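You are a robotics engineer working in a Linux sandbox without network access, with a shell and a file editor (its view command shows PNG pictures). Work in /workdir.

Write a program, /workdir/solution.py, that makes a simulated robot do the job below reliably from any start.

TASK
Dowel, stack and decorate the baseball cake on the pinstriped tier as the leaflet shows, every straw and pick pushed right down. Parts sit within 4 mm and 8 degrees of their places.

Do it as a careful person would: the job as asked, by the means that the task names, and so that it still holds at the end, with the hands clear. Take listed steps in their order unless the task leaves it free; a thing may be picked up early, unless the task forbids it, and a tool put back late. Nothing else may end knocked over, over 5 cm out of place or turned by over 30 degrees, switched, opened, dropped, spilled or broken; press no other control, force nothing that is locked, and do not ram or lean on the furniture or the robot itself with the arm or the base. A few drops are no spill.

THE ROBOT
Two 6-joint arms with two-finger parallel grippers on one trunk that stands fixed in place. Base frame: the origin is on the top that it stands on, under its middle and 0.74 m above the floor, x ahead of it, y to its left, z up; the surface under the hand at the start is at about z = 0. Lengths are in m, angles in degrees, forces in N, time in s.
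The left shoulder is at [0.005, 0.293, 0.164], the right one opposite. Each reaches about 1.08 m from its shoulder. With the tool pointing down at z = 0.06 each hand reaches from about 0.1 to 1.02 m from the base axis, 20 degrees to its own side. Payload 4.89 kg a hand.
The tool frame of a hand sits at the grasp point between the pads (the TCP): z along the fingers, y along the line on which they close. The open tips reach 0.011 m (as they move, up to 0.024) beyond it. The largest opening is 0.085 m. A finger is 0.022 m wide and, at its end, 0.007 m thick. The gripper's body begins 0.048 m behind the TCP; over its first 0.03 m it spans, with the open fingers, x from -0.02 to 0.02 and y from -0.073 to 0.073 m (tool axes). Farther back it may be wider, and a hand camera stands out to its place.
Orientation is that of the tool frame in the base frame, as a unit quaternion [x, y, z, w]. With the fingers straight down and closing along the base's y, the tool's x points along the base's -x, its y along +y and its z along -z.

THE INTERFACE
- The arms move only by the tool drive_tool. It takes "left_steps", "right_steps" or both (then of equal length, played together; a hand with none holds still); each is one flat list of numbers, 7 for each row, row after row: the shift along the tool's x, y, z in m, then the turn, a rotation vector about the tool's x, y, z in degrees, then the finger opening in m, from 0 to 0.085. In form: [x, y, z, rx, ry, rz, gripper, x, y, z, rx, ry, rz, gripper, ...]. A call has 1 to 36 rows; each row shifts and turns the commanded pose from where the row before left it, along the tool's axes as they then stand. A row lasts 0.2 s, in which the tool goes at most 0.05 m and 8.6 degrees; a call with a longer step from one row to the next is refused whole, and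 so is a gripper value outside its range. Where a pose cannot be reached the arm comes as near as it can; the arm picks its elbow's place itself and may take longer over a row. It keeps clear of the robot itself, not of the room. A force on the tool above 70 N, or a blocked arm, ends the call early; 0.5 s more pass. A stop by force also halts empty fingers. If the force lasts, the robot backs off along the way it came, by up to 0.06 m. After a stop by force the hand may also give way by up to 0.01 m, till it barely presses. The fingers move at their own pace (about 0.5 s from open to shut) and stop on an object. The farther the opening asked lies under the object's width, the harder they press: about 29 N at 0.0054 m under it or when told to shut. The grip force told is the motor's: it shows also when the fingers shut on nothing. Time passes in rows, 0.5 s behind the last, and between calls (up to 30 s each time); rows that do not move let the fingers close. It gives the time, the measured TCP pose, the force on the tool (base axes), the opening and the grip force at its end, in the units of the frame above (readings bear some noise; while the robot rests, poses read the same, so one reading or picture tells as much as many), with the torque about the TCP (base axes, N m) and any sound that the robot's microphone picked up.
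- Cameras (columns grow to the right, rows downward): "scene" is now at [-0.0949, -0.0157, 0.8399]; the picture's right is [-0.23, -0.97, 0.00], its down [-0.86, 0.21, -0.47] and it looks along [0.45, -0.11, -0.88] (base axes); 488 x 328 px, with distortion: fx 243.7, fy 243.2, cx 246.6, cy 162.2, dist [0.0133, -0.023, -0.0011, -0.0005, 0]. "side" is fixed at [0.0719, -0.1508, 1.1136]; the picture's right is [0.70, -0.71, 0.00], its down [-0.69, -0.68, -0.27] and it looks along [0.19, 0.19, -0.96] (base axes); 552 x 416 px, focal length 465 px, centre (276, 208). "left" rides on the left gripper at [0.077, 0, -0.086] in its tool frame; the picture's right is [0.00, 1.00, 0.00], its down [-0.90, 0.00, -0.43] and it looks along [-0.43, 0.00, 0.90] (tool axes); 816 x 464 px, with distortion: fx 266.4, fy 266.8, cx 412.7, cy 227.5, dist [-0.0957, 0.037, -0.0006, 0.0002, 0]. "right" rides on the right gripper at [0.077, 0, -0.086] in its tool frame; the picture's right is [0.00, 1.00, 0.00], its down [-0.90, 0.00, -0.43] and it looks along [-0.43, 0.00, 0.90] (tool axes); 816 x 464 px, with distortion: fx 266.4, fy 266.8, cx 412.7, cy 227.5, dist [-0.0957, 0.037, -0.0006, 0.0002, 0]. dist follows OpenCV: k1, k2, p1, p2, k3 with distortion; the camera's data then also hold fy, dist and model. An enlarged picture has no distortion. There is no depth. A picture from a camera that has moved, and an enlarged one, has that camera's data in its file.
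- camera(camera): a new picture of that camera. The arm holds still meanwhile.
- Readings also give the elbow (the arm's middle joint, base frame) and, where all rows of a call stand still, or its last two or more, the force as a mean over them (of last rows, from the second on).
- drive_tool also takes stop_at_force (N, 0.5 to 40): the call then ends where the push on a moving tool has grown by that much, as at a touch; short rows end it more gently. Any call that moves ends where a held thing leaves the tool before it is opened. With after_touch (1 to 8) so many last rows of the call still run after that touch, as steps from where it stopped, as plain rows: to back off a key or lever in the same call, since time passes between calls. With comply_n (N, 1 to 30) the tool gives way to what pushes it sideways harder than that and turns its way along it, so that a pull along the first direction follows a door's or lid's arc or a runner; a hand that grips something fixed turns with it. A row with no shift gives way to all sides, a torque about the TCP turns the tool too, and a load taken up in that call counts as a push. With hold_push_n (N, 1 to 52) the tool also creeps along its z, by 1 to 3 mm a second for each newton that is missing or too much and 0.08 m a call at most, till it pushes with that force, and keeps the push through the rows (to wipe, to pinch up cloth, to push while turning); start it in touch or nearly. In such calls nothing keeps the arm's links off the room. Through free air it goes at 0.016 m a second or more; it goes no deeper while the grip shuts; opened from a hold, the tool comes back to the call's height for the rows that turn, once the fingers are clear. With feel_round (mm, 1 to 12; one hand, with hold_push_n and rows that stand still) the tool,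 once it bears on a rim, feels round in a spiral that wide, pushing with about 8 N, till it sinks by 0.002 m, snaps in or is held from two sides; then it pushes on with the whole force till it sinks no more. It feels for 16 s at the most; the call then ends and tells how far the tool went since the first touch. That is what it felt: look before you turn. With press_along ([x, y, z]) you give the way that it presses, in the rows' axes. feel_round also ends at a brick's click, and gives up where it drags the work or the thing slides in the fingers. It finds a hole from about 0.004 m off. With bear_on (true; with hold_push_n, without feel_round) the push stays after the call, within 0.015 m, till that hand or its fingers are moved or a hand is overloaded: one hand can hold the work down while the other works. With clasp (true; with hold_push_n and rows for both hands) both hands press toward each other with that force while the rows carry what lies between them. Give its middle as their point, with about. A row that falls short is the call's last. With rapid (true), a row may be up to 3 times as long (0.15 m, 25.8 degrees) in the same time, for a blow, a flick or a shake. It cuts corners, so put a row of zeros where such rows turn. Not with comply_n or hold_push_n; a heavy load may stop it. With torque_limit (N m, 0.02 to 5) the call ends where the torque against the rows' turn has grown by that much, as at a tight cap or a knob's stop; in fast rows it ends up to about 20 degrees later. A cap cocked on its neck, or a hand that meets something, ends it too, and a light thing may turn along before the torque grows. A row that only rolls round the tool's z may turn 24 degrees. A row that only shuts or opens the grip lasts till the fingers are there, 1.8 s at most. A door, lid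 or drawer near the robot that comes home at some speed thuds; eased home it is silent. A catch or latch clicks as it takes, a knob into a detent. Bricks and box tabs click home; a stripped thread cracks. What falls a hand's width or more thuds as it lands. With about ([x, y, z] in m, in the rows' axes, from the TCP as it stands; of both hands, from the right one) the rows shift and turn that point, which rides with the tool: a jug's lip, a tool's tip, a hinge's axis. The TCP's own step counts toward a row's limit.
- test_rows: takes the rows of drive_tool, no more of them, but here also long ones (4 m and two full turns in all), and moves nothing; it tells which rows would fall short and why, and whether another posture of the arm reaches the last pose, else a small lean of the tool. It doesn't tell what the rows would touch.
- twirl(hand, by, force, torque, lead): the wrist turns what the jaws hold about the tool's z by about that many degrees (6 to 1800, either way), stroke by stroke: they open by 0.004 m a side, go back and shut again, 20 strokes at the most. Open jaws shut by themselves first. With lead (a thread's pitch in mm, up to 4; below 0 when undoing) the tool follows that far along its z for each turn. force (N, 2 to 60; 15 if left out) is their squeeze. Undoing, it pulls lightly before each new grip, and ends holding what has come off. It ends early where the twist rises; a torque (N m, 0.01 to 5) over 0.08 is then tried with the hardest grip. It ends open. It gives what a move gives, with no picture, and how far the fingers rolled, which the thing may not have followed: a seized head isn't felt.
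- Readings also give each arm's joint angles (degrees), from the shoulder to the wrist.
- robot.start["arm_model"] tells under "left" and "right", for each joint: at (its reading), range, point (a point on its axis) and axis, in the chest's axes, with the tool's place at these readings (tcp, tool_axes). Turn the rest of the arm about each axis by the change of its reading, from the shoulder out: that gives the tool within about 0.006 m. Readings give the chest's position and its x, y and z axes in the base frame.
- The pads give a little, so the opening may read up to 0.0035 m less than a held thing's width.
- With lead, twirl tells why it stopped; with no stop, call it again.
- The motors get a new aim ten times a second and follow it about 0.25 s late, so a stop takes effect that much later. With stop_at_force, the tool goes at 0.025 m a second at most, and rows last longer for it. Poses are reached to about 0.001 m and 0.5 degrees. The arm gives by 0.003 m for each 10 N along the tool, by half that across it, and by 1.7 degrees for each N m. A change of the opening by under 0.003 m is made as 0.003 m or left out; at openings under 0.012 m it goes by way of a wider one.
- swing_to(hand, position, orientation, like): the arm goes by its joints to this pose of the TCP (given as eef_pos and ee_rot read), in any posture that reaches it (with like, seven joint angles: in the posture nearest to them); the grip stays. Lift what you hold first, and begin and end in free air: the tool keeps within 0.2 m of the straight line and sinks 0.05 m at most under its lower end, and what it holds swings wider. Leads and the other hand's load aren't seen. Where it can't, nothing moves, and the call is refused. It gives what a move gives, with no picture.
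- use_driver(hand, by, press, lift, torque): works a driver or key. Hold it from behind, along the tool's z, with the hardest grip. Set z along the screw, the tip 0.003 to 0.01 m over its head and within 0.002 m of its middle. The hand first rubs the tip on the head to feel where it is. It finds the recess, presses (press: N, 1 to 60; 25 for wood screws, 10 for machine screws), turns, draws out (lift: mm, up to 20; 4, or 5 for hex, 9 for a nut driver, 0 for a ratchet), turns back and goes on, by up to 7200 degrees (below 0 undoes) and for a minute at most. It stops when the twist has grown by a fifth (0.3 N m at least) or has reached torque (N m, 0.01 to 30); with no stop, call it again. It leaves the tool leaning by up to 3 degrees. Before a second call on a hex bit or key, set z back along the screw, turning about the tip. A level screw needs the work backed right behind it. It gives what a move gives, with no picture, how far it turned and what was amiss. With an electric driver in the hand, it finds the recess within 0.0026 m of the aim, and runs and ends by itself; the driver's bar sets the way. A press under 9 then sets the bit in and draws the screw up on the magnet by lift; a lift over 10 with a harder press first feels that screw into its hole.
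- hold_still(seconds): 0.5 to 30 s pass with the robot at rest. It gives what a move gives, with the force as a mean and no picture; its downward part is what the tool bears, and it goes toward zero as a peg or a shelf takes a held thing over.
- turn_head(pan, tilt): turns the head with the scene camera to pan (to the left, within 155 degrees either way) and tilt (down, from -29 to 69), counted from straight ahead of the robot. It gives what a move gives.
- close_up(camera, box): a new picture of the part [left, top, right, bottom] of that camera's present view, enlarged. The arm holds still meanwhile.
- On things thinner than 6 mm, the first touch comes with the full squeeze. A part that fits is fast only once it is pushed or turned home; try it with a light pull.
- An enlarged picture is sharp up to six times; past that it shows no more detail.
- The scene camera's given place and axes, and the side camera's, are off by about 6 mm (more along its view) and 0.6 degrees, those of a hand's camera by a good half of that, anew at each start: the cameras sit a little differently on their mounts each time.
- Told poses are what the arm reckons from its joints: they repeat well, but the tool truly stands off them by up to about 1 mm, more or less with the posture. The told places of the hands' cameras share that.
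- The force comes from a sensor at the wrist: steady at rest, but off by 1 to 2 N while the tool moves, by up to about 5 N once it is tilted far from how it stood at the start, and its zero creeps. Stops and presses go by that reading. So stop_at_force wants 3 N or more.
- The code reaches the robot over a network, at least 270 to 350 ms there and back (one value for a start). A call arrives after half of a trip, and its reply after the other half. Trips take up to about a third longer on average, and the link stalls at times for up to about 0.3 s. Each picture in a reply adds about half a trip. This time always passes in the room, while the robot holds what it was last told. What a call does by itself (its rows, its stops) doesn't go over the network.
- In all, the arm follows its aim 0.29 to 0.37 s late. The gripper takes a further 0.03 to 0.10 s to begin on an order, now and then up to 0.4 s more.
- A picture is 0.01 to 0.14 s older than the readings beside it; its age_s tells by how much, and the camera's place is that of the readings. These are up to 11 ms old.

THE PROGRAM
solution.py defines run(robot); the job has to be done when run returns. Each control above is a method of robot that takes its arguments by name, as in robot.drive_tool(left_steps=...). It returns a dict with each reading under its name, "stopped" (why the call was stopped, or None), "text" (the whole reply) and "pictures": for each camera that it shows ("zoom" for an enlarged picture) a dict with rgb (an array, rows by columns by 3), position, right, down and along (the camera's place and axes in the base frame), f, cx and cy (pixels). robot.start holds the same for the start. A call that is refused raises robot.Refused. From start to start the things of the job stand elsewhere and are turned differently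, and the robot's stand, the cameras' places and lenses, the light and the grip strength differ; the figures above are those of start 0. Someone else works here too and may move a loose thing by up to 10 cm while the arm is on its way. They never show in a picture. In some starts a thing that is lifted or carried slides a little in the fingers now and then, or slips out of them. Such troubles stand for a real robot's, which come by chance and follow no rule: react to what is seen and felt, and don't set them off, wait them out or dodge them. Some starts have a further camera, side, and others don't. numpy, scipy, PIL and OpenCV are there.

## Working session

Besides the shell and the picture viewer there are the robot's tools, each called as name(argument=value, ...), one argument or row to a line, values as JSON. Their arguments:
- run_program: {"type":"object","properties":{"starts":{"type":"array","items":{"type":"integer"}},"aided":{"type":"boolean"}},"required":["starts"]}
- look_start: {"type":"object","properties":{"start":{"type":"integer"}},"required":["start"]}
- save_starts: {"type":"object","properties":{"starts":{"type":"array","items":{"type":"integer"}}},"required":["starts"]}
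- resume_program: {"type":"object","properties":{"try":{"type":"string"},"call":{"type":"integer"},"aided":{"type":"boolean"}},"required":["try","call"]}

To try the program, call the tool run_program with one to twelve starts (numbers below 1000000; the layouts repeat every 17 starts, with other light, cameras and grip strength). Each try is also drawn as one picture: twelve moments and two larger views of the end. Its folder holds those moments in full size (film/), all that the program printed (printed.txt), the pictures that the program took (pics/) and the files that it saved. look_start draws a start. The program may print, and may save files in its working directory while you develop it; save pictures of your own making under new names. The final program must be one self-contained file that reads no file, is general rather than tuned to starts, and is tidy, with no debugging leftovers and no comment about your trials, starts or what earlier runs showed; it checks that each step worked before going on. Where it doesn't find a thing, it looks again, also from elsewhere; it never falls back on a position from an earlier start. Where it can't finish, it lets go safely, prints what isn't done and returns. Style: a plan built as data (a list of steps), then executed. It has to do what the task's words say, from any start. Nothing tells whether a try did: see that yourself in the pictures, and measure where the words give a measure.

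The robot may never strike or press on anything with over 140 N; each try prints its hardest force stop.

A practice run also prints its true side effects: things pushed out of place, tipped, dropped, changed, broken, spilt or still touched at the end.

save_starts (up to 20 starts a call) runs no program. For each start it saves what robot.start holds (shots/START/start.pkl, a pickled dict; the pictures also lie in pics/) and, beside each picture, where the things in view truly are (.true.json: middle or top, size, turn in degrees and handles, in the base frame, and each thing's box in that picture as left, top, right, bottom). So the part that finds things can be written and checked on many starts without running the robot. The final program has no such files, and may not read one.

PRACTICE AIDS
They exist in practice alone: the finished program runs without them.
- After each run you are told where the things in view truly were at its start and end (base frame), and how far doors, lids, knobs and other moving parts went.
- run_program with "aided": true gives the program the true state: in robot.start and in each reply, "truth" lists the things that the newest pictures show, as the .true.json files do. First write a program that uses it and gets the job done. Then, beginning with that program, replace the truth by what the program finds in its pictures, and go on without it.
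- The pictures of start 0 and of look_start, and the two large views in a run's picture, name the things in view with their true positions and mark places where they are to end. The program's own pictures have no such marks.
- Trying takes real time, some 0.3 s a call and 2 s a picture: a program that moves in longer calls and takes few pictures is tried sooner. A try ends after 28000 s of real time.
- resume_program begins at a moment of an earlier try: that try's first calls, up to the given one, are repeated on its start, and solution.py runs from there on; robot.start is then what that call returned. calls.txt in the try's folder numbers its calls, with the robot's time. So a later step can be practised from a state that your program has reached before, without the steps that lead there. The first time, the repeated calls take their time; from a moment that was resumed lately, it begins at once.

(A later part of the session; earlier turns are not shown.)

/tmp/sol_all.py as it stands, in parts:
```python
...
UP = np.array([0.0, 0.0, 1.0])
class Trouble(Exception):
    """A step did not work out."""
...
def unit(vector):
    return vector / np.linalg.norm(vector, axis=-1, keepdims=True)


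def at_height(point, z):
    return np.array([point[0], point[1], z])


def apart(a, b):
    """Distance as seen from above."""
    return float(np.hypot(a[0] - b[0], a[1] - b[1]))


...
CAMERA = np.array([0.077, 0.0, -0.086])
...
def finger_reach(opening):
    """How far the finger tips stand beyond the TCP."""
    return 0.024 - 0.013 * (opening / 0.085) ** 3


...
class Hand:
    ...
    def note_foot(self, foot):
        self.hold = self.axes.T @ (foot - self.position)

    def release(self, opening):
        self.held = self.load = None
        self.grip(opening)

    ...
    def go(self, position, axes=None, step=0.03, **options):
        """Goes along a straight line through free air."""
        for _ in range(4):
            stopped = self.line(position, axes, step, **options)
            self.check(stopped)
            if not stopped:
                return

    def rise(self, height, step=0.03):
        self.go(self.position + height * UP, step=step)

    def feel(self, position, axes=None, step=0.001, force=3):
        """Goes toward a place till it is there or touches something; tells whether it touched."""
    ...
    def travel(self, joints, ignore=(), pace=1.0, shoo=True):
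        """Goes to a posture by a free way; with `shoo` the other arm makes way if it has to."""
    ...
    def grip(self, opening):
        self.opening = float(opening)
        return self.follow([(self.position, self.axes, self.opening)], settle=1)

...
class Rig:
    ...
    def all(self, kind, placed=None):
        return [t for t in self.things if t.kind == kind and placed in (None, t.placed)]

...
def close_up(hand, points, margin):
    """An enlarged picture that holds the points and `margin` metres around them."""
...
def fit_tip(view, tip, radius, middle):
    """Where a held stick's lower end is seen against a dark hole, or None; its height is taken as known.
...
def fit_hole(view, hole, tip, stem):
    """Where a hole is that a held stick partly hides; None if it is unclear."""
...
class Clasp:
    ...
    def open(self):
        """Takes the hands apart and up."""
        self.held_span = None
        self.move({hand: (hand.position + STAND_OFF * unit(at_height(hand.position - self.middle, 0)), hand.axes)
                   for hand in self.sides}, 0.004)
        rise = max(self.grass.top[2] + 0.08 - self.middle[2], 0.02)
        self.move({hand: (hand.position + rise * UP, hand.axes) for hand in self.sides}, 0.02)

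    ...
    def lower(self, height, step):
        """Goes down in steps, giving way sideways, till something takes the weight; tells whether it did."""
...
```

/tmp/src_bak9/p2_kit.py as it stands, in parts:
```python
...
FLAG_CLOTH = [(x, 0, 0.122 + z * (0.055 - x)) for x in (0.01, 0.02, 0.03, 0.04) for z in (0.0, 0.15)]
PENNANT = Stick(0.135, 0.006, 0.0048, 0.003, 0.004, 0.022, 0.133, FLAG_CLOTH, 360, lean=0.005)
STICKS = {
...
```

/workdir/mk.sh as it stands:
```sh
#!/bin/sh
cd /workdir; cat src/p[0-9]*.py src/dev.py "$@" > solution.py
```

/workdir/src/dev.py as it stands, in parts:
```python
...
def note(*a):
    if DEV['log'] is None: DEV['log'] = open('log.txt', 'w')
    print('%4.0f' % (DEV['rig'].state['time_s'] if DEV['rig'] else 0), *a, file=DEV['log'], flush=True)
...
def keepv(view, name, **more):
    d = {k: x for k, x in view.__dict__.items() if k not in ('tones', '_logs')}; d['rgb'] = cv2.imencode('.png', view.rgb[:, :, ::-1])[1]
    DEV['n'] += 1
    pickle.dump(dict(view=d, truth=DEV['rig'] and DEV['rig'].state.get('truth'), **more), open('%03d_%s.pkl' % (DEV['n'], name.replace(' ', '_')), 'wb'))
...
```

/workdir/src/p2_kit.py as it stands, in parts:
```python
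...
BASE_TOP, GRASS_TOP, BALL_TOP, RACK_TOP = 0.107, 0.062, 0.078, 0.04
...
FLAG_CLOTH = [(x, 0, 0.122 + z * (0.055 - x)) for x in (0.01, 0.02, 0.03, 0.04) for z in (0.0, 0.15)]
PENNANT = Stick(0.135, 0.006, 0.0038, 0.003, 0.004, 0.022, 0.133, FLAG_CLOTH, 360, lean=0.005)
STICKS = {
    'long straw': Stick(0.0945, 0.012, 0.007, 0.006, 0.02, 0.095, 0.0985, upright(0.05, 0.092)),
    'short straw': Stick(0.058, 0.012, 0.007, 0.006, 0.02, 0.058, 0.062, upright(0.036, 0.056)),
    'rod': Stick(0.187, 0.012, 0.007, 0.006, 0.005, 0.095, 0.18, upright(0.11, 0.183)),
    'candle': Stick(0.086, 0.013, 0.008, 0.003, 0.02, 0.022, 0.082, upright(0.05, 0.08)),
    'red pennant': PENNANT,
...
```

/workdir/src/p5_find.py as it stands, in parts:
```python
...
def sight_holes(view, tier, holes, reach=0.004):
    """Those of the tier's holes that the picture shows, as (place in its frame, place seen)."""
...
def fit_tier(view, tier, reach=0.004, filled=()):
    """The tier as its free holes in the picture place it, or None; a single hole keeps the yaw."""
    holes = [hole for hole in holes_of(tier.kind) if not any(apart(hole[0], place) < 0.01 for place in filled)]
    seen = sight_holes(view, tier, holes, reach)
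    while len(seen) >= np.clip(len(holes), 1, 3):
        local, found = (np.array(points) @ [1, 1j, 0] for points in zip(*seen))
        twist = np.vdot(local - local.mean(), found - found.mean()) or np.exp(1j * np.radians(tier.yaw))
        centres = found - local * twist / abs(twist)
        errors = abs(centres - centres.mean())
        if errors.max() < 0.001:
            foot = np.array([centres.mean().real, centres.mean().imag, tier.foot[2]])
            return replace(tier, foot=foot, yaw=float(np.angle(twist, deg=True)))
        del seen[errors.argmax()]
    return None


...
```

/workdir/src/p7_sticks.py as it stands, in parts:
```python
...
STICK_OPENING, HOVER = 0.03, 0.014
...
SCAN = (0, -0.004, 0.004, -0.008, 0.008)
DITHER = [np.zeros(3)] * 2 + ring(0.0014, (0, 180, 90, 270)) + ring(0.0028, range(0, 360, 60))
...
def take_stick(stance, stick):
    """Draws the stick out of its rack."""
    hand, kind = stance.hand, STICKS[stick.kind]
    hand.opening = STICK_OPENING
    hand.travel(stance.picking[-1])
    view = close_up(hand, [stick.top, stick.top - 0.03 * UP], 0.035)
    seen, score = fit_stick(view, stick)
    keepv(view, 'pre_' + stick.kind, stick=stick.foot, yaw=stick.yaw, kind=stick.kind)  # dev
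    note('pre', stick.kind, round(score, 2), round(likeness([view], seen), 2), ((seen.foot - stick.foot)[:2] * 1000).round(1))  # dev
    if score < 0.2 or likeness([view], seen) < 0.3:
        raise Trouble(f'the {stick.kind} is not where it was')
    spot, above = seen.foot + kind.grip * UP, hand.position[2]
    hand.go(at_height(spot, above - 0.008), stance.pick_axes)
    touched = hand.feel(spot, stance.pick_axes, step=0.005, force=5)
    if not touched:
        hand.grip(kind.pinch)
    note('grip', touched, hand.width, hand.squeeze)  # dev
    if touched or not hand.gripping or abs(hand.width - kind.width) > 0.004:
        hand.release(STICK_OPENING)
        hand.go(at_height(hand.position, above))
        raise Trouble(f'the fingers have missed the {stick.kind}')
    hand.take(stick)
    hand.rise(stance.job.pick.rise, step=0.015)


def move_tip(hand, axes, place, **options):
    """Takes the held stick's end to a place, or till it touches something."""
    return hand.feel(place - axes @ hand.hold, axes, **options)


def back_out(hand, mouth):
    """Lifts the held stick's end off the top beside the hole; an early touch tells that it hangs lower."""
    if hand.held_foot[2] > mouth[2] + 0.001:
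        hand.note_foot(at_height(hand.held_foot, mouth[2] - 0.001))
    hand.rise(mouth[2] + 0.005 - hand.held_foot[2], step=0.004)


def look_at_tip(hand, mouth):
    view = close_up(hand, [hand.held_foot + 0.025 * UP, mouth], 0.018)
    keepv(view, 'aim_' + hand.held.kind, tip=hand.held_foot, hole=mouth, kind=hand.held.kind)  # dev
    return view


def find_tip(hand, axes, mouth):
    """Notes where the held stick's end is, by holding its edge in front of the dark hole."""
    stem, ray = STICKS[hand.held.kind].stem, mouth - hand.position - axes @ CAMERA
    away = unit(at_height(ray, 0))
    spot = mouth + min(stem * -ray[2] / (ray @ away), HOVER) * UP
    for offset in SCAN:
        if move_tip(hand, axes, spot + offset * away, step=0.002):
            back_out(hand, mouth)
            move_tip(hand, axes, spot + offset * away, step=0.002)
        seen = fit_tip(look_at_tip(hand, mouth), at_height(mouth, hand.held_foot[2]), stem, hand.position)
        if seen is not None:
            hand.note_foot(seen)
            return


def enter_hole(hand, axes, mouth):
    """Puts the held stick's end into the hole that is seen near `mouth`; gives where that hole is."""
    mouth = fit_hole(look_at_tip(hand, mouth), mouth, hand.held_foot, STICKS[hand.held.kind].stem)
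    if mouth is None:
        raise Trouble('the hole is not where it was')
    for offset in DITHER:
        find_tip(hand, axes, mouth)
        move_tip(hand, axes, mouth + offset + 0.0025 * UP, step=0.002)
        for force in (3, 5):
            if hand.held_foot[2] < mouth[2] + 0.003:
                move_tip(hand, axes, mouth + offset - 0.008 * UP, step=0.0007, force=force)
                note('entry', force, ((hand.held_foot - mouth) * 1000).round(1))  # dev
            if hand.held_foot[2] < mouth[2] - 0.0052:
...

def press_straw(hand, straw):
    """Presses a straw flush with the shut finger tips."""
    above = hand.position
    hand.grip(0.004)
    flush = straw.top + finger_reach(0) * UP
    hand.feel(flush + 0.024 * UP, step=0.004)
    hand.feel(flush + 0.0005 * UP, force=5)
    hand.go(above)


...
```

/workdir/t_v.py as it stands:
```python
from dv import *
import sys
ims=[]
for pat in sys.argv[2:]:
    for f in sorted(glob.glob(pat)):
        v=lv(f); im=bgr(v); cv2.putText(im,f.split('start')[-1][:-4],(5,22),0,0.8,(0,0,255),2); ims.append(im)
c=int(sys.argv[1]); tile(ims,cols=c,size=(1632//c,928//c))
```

```bash
cd /workdir; python3 - <<'E'
def sub(f,a,b):
    s=open(f).read(); assert s.count(a)==1,(f,a,s.count(a)); open(f,'w').write(s.replace(a,b))
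sub('src/p2_kit.py',"0.006, 0.0038, 0.003","0.006, 0.0048, 0.003")
f='src/p7_sticks.py'
sub(f,'''    if not touched:
        hand.grip(kind.pinch)
    note('grip', touched, hand.width, hand.squeeze)  # dev
''','''    for tighter in (0, 0.0004, 0.0008):
        if not touched and (tighter == 0 or hand.squeeze < 3.5):
            hand.grip(kind.pinch - tighter)
            note('grip', touched, hand.width, hand.squeeze)  # dev
''')
s=open(f).read()
a=s.index('def back_out'); b=s.index('def press_straw')
s=s[:a]+'''def back_out(hand, mouth):
    """Lifts the held stick's end off the top that it has met; if that came early, it hangs lower."""
    if hand.held_foot[2] > mouth[2] + 0.001:
        note('hangs lower', hand.held_foot[2] - mouth[2], hand.force)  # dev
        hand.note_foot(at_height(hand.held_foot, mouth[2] - 0.001))
    hand.rise(mouth[2] + 0.005 - hand.held_foot[2], step=0.004)


def hover(hand, axes, mouth, offset):
    """Takes the held stick's end to a place just above the hole; a touch counts if it comes twice."""
    for _ in range(3):
        if not all(move_tip(hand, axes, mouth + offset, step=step) for step in (0.002, 0.001)):
            return
        back_out(hand, mouth)


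def look_at_tip(hand, mouth):
    view = close_up(hand, [hand.held_foot + 0.025 * UP, mouth], 0.018)
    keepv(view, 'aim_' + hand.held.kind, tip=hand.held_foot, hole=mouth, kind=hand.held.kind)  # dev
    return view


def find_hole(hand, mouth):
    return fit_hole(look_at_tip(hand, mouth), mouth, hand.held_foot, STICKS[hand.held.kind].stem)


def find_tip(hand, axes, mouth):
    """Notes where the held stick's end is, by holding its edge in front of the dark hole."""
    stem, ray = STICKS[hand.held.kind].stem, mouth - hand.position - axes @ CAMERA
    away = unit(at_height(ray, 0))
    for offset in SCAN:
        hover(hand, axes, mouth, offset * away + min(stem * -ray[2] / (ray @ away), HOVER) * UP)
        seen = fit_tip(look_at_tip(hand, mouth), at_height(mouth, hand.held_foot[2]), stem, hand.position)
        if seen is not None:
            hand.note_foot(seen)
            return


def enter_hole(hand, axes, mouth):
    """Feels whether the held stick's end goes into a hole here."""
    hover(hand, axes, mouth, 0.0025 * UP)
    for force in (3, 5):
        move_tip(hand, axes, mouth - 0.008 * UP, step=0.0007, force=force)
        note('entry', force, ((hand.held_foot - mouth) * 1000).round(1))  # dev
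        if hand.held_foot[2] < mouth[2] - 0.0052:
            return True
    return False


def push_home(hand, axes, mouth, sink):
    """Pushes the held stick down till it bottoms, or as far as the fingers can follow; gives the depth."""
    level, limit = mouth - axes @ hand.hold, STICKS[hand.held.kind].grip - finger_reach(0) - 0.002
    hand.feel(level - (limit if limit < sink else sink - 0.009) * UP, axes, step=0.003, force=4)
    for force in (4, 5.5):
        if limit > sink or level[2] - hand.position[2] < limit - 0.002:
            hand.feel(level - min(sink + 0.008, limit) * UP, axes, force=force)
        note('home', round((level[2] - hand.position[2]) * 1000, 1), bool(hand.rig.state['stopped']))  # dev
        if level[2] - hand.position[2] > min(sink, limit) - 0.007:
            break
    return level[2] - hand.position[2]


def sink_stick(hand, axes, mouth, sink):
    """Works the held stick into a hole that is `sink` deep; a straw is later pressed the rest of the way."""
    enough = min(sink - 0.007, 0.025 if 'straw' in hand.held.kind else sink)
    for offset in DITHER:
        find_tip(hand, axes, mouth)
        if enter_hole(hand, axes, mouth + offset):
            depth = push_home(hand, axes, mouth + offset, sink)
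            if depth > enough:
                return
            if depth < 0.015:
                hand.note_foot(at_height(hand.held_foot, mouth[2] - 0.002))
        back_out(hand, mouth)
    raise Trouble(f'the {hand.held.kind} does not go into its hole')


def return_stick(stance):
    """Stands the held stick in its rack again."""
    hand, stick, place = stance.hand, stance.hand.held, stance.job.place
    if apart(hand.position, place.spot) < 0.01:
        hand.go(at_height(hand.position, place.spot[2] + place.rise), step=0.008)
    hand.travel(stance.picking[-1])
    slot = at_height(stick.foot, RACK_TOP)
    seen = find_hole(hand, slot)
    sink_stick(hand, stance.pick_axes, slot if seen is None else seen, RACK_TOP - stick.foot[2])
    hand.release(STICK_OPENING)
    hand.rise(stance.job.pick.rise)


def insert_stick(stance, mouth):
    """Sets the held stick into a hole and lets go; gives where the hole was seen."""
    hand, kind = stance.hand, STICKS[stance.hand.held.kind]
    hand.travel(stance.placing[-1])
    mouth = find_hole(hand, mouth)
    if mouth is None:
        raise Trouble('the hole is not where it was')
    sink_stick(hand, stance.place_axes, mouth, kind.sink)
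    hand.release(kind.width + 0.012)
    return mouth


'''+s[b:]
open(f,'w').write(s)
E
grep -A22 "== grass tier" runs/040_start36/log.txt | cut -c1-190 | head -40; grep -B8 -A8 "no arm can" runs/040_start46/log.txt | cut -c1-150; grep -h "^ *[0-9]* tip" runs/040_start*/log.txt | awk '{c=int($3*10); h[c]++} END {for (k in h) print k/10, h[k]}' | sort -n | tr '\n' ';'; grep -c "entry 5" runs/040_start*/log.txt
```

```text
 290 == grass tier
 296 measure grass 0.99 [-2.  2.]
 296 (Side(azimuth=102, lean=-12), Side(azimuth=282, lean=26)) -10.395674577044758
 310 grass [-1.8 -1.8  0. ] 0.1
 320 TROUBLE stopped in row 16 (right hand): the force on the tool changed by as much as was asked; the commanded pose now lies on the row's line, as far along as the tool got
 320 == grass tier
 323 measure base 0.92 [0. 0.]
 327 measure grass -0.26 [-20. -22.]
 330 measure grass 0.99 [-2.  0.]
 330 room 18 235.7836983193058 [-0.015 -0.015  0.   ]
 330 stance left 2.7 6
 380 pushed 0.018457981394436412 [5.1 4.3 2.4] [ 0.4316 -0.0415  0.0282]
 387 measure base 0.91 [-2. -4.]
 391 measure grass 0.99 [ 2. -2.]
 391 (Side(azimuth=114, lean=-12), Side(azimuth=294, lean=26)) -11.496690481551752
 403 grass [-1.5 -1.5  0. ] -0.1
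 410 grass [-0.3  0.2  0. ] -0.1
 417 carry  [ 0.4245  0.0849 -0.0002] 116.7 [-3.   6.8  0.3] [ 1.4 -6.7 -1.5]
 420 carry  [0.4242 0.0853 0.0111] 115.9 [-2.6  7.6 -2.2] [ 2.  -8.  -4.2]
 423 carry  [0.4239 0.085  0.0803] 115.6 [-2.6  6.8 -2.8] [ 2.4 -6.9 -4. ]
 427 carry  [0.4242 0.0849 0.1486] 115.5 [-3.1  7.1 -2. ] [ 2.9 -7.4 -4. ]
 430 carry  [0.424  0.0848 0.2185] 115.6 [-2.9  6.7 -2.4] [ 2.2 -7.1 -4.2]
 430 held [-1.2 -0.7 -0.5] -0.7 [0.4228 0.0841 0.218 ] 67.3 gras[0.424, 0.085, 0.248] y-82.0 t0 z[0.217, 0.28]
 435 carry  [0.4069 0.0413 0.2184] 115.5 [-2.5  7.9 -2.5] [ 2.7 -7.5 -3.5]
 439 carry  [ 0.3899 -0.003   0.2182] 115.4 [-1.9  8.  -1.9] [ 1.9 -8.  -3.5]
 443 carry  [ 0.3728 -0.0478  0.2182] 115.1 [-1.8  7.  -1.7] [ 1.4 -6.6 -3.6]
 448 carry  [ 0.3561 -0.0928  0.2181] 115.1 [-2.2  8.1 -2.1] [ 1.6 -7.5 -3.5]
 452 carry  [ 0.3391 -0.1371  0.2178] 115.0 [-1.5  7.9 -2.4] [ 1.5 -7.9 -3.7]
 842 seat [ 0.3235 -0.4788  0.1701] 11.1 [1.1 0.3 0.1]
 850 measure ball 0.98 [-2.  0.]
 850 stacked [-2.1911 -1.2519] -3.0870050942901344 pins[0.325, -0.477, 0.054] y-95.0 t0 z[0.0, 0.107] base[0.323, -0.478, 0.208] y-97.0 t0 z[0.169, 0.
 850 == candle 1
 850 room 53 128.60028662618663 [ 0.015 -0.09   0.   ]
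 850 stance right 0.6 6
 901 pushed 0.011841437584546699 [-0.9  9.6  1.2] [ 0.3046 -0.3605  0.0282]
 911 measure base 0.9 [ 2. -2.]
 911 TROUBLE no arm can get there
 911 == candle 1
 917 measure rack 0.96 [-2. -2.]
 917 unclear set()
 921 measure base 0.99 [0. 0.]
 921 room 41 130.78296091121297 [-0.   -0.09  0.  ]
 921 stance right 0.8 6
 978 pushed 0.08830845086821909 [-0.6 10.   3.4] [ 0.3277 -0.4493  0.0286]
 988 measure base 0.92 [-2. -2.]
0 7;0.1 1;0.2 1;0.3 3;0.4 6;0.5 6;0.6 9;0.7 8;0.8 24;0.9 20;1 49;1.1 41;1.2 40;runs/040_start36/log.txt:0
runs/040_start41/log.txt:3
runs/040_start42/log.txt:1
runs/040_start43/log.txt:1
runs/040_start44/log.txt:0
runs/040_start46/log.txt:4
runs/040_start47/log.txt:1
runs/040_start48/log.txt:2
runs/040_start49/log.txt:4
runs/040_start50/log.txt:1
runs/040_start51/log.txt:6
runs/040_start52/log.txt:0
```

```bash
cd /workdir; ls runs/040_start43 | grep -n "examine_base\|relocate" | tail -8; grep "measure base" runs/040_start4[239]/log.txt runs/040_start51/log.txt | awk '{printf "%s ", $5}'; python3 t_v.py 3 "$(ls runs/040_start43/*examine_base* | tail -1)" "$(ls runs/040_start42/*examine_base* | tail -1)" "$(ls runs/040_start49/*examine_base* | tail -1)"
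```

```text
103:103_examine_base.pkl
104:104_relocate.pkl
106:106_examine_base.pkl
107:107_relocate.pkl
108:108_examine_base.pkl
109:109_relocate.pkl
110:110_examine_base.pkl
111:111_relocate.pkl
0.97 0.97 0.97 [0. [ 0.99 0.99 0.99 0.99 0.98 0.99 [0. [0. [0. [0. 1.0 1.0 1.0 [0. [0. [0. 0.98 1.0 1.0 1.0 0.99 [0. [0. 
```

View /workdir/v/a.png

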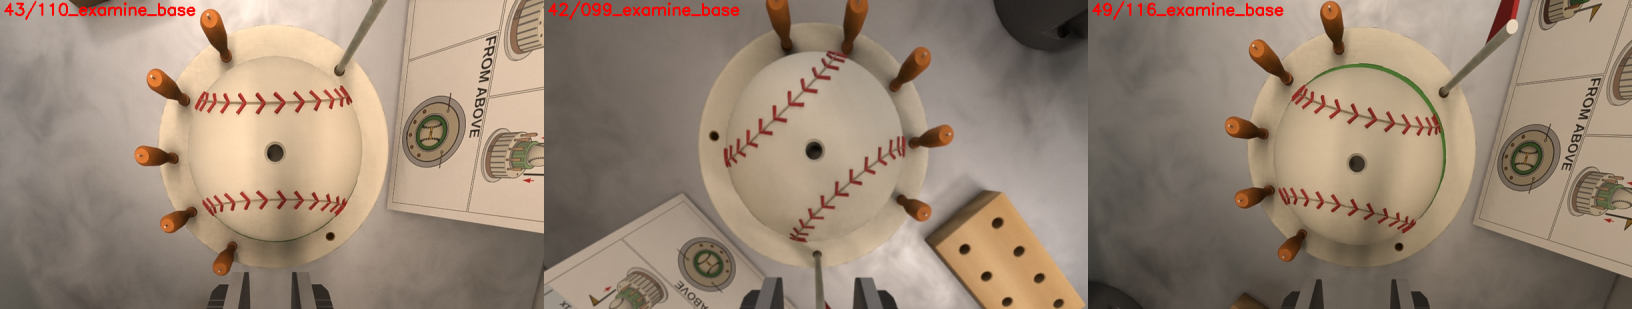

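```bash
cd /workdir; python3 - <<'E'
def sub(f,a,b):
    s=open(f).read(); assert s.count(a)==1,(f,a,s.count(a)); open(f,'w').write(s.replace(a,b))
sub('src/p5_find.py','''    seen = sight_holes(view, tier, holes, reach)
    while len(seen) >= np.clip(len(holes), 1, 3):''','''    if not holes:
        return tier
    seen = sight_holes(view, tier, holes, reach)
    while len(seen) >= min(len(holes), 3):''')
E
./mk.sh; python3 -c "import solution"
```

```text
(no output)
```

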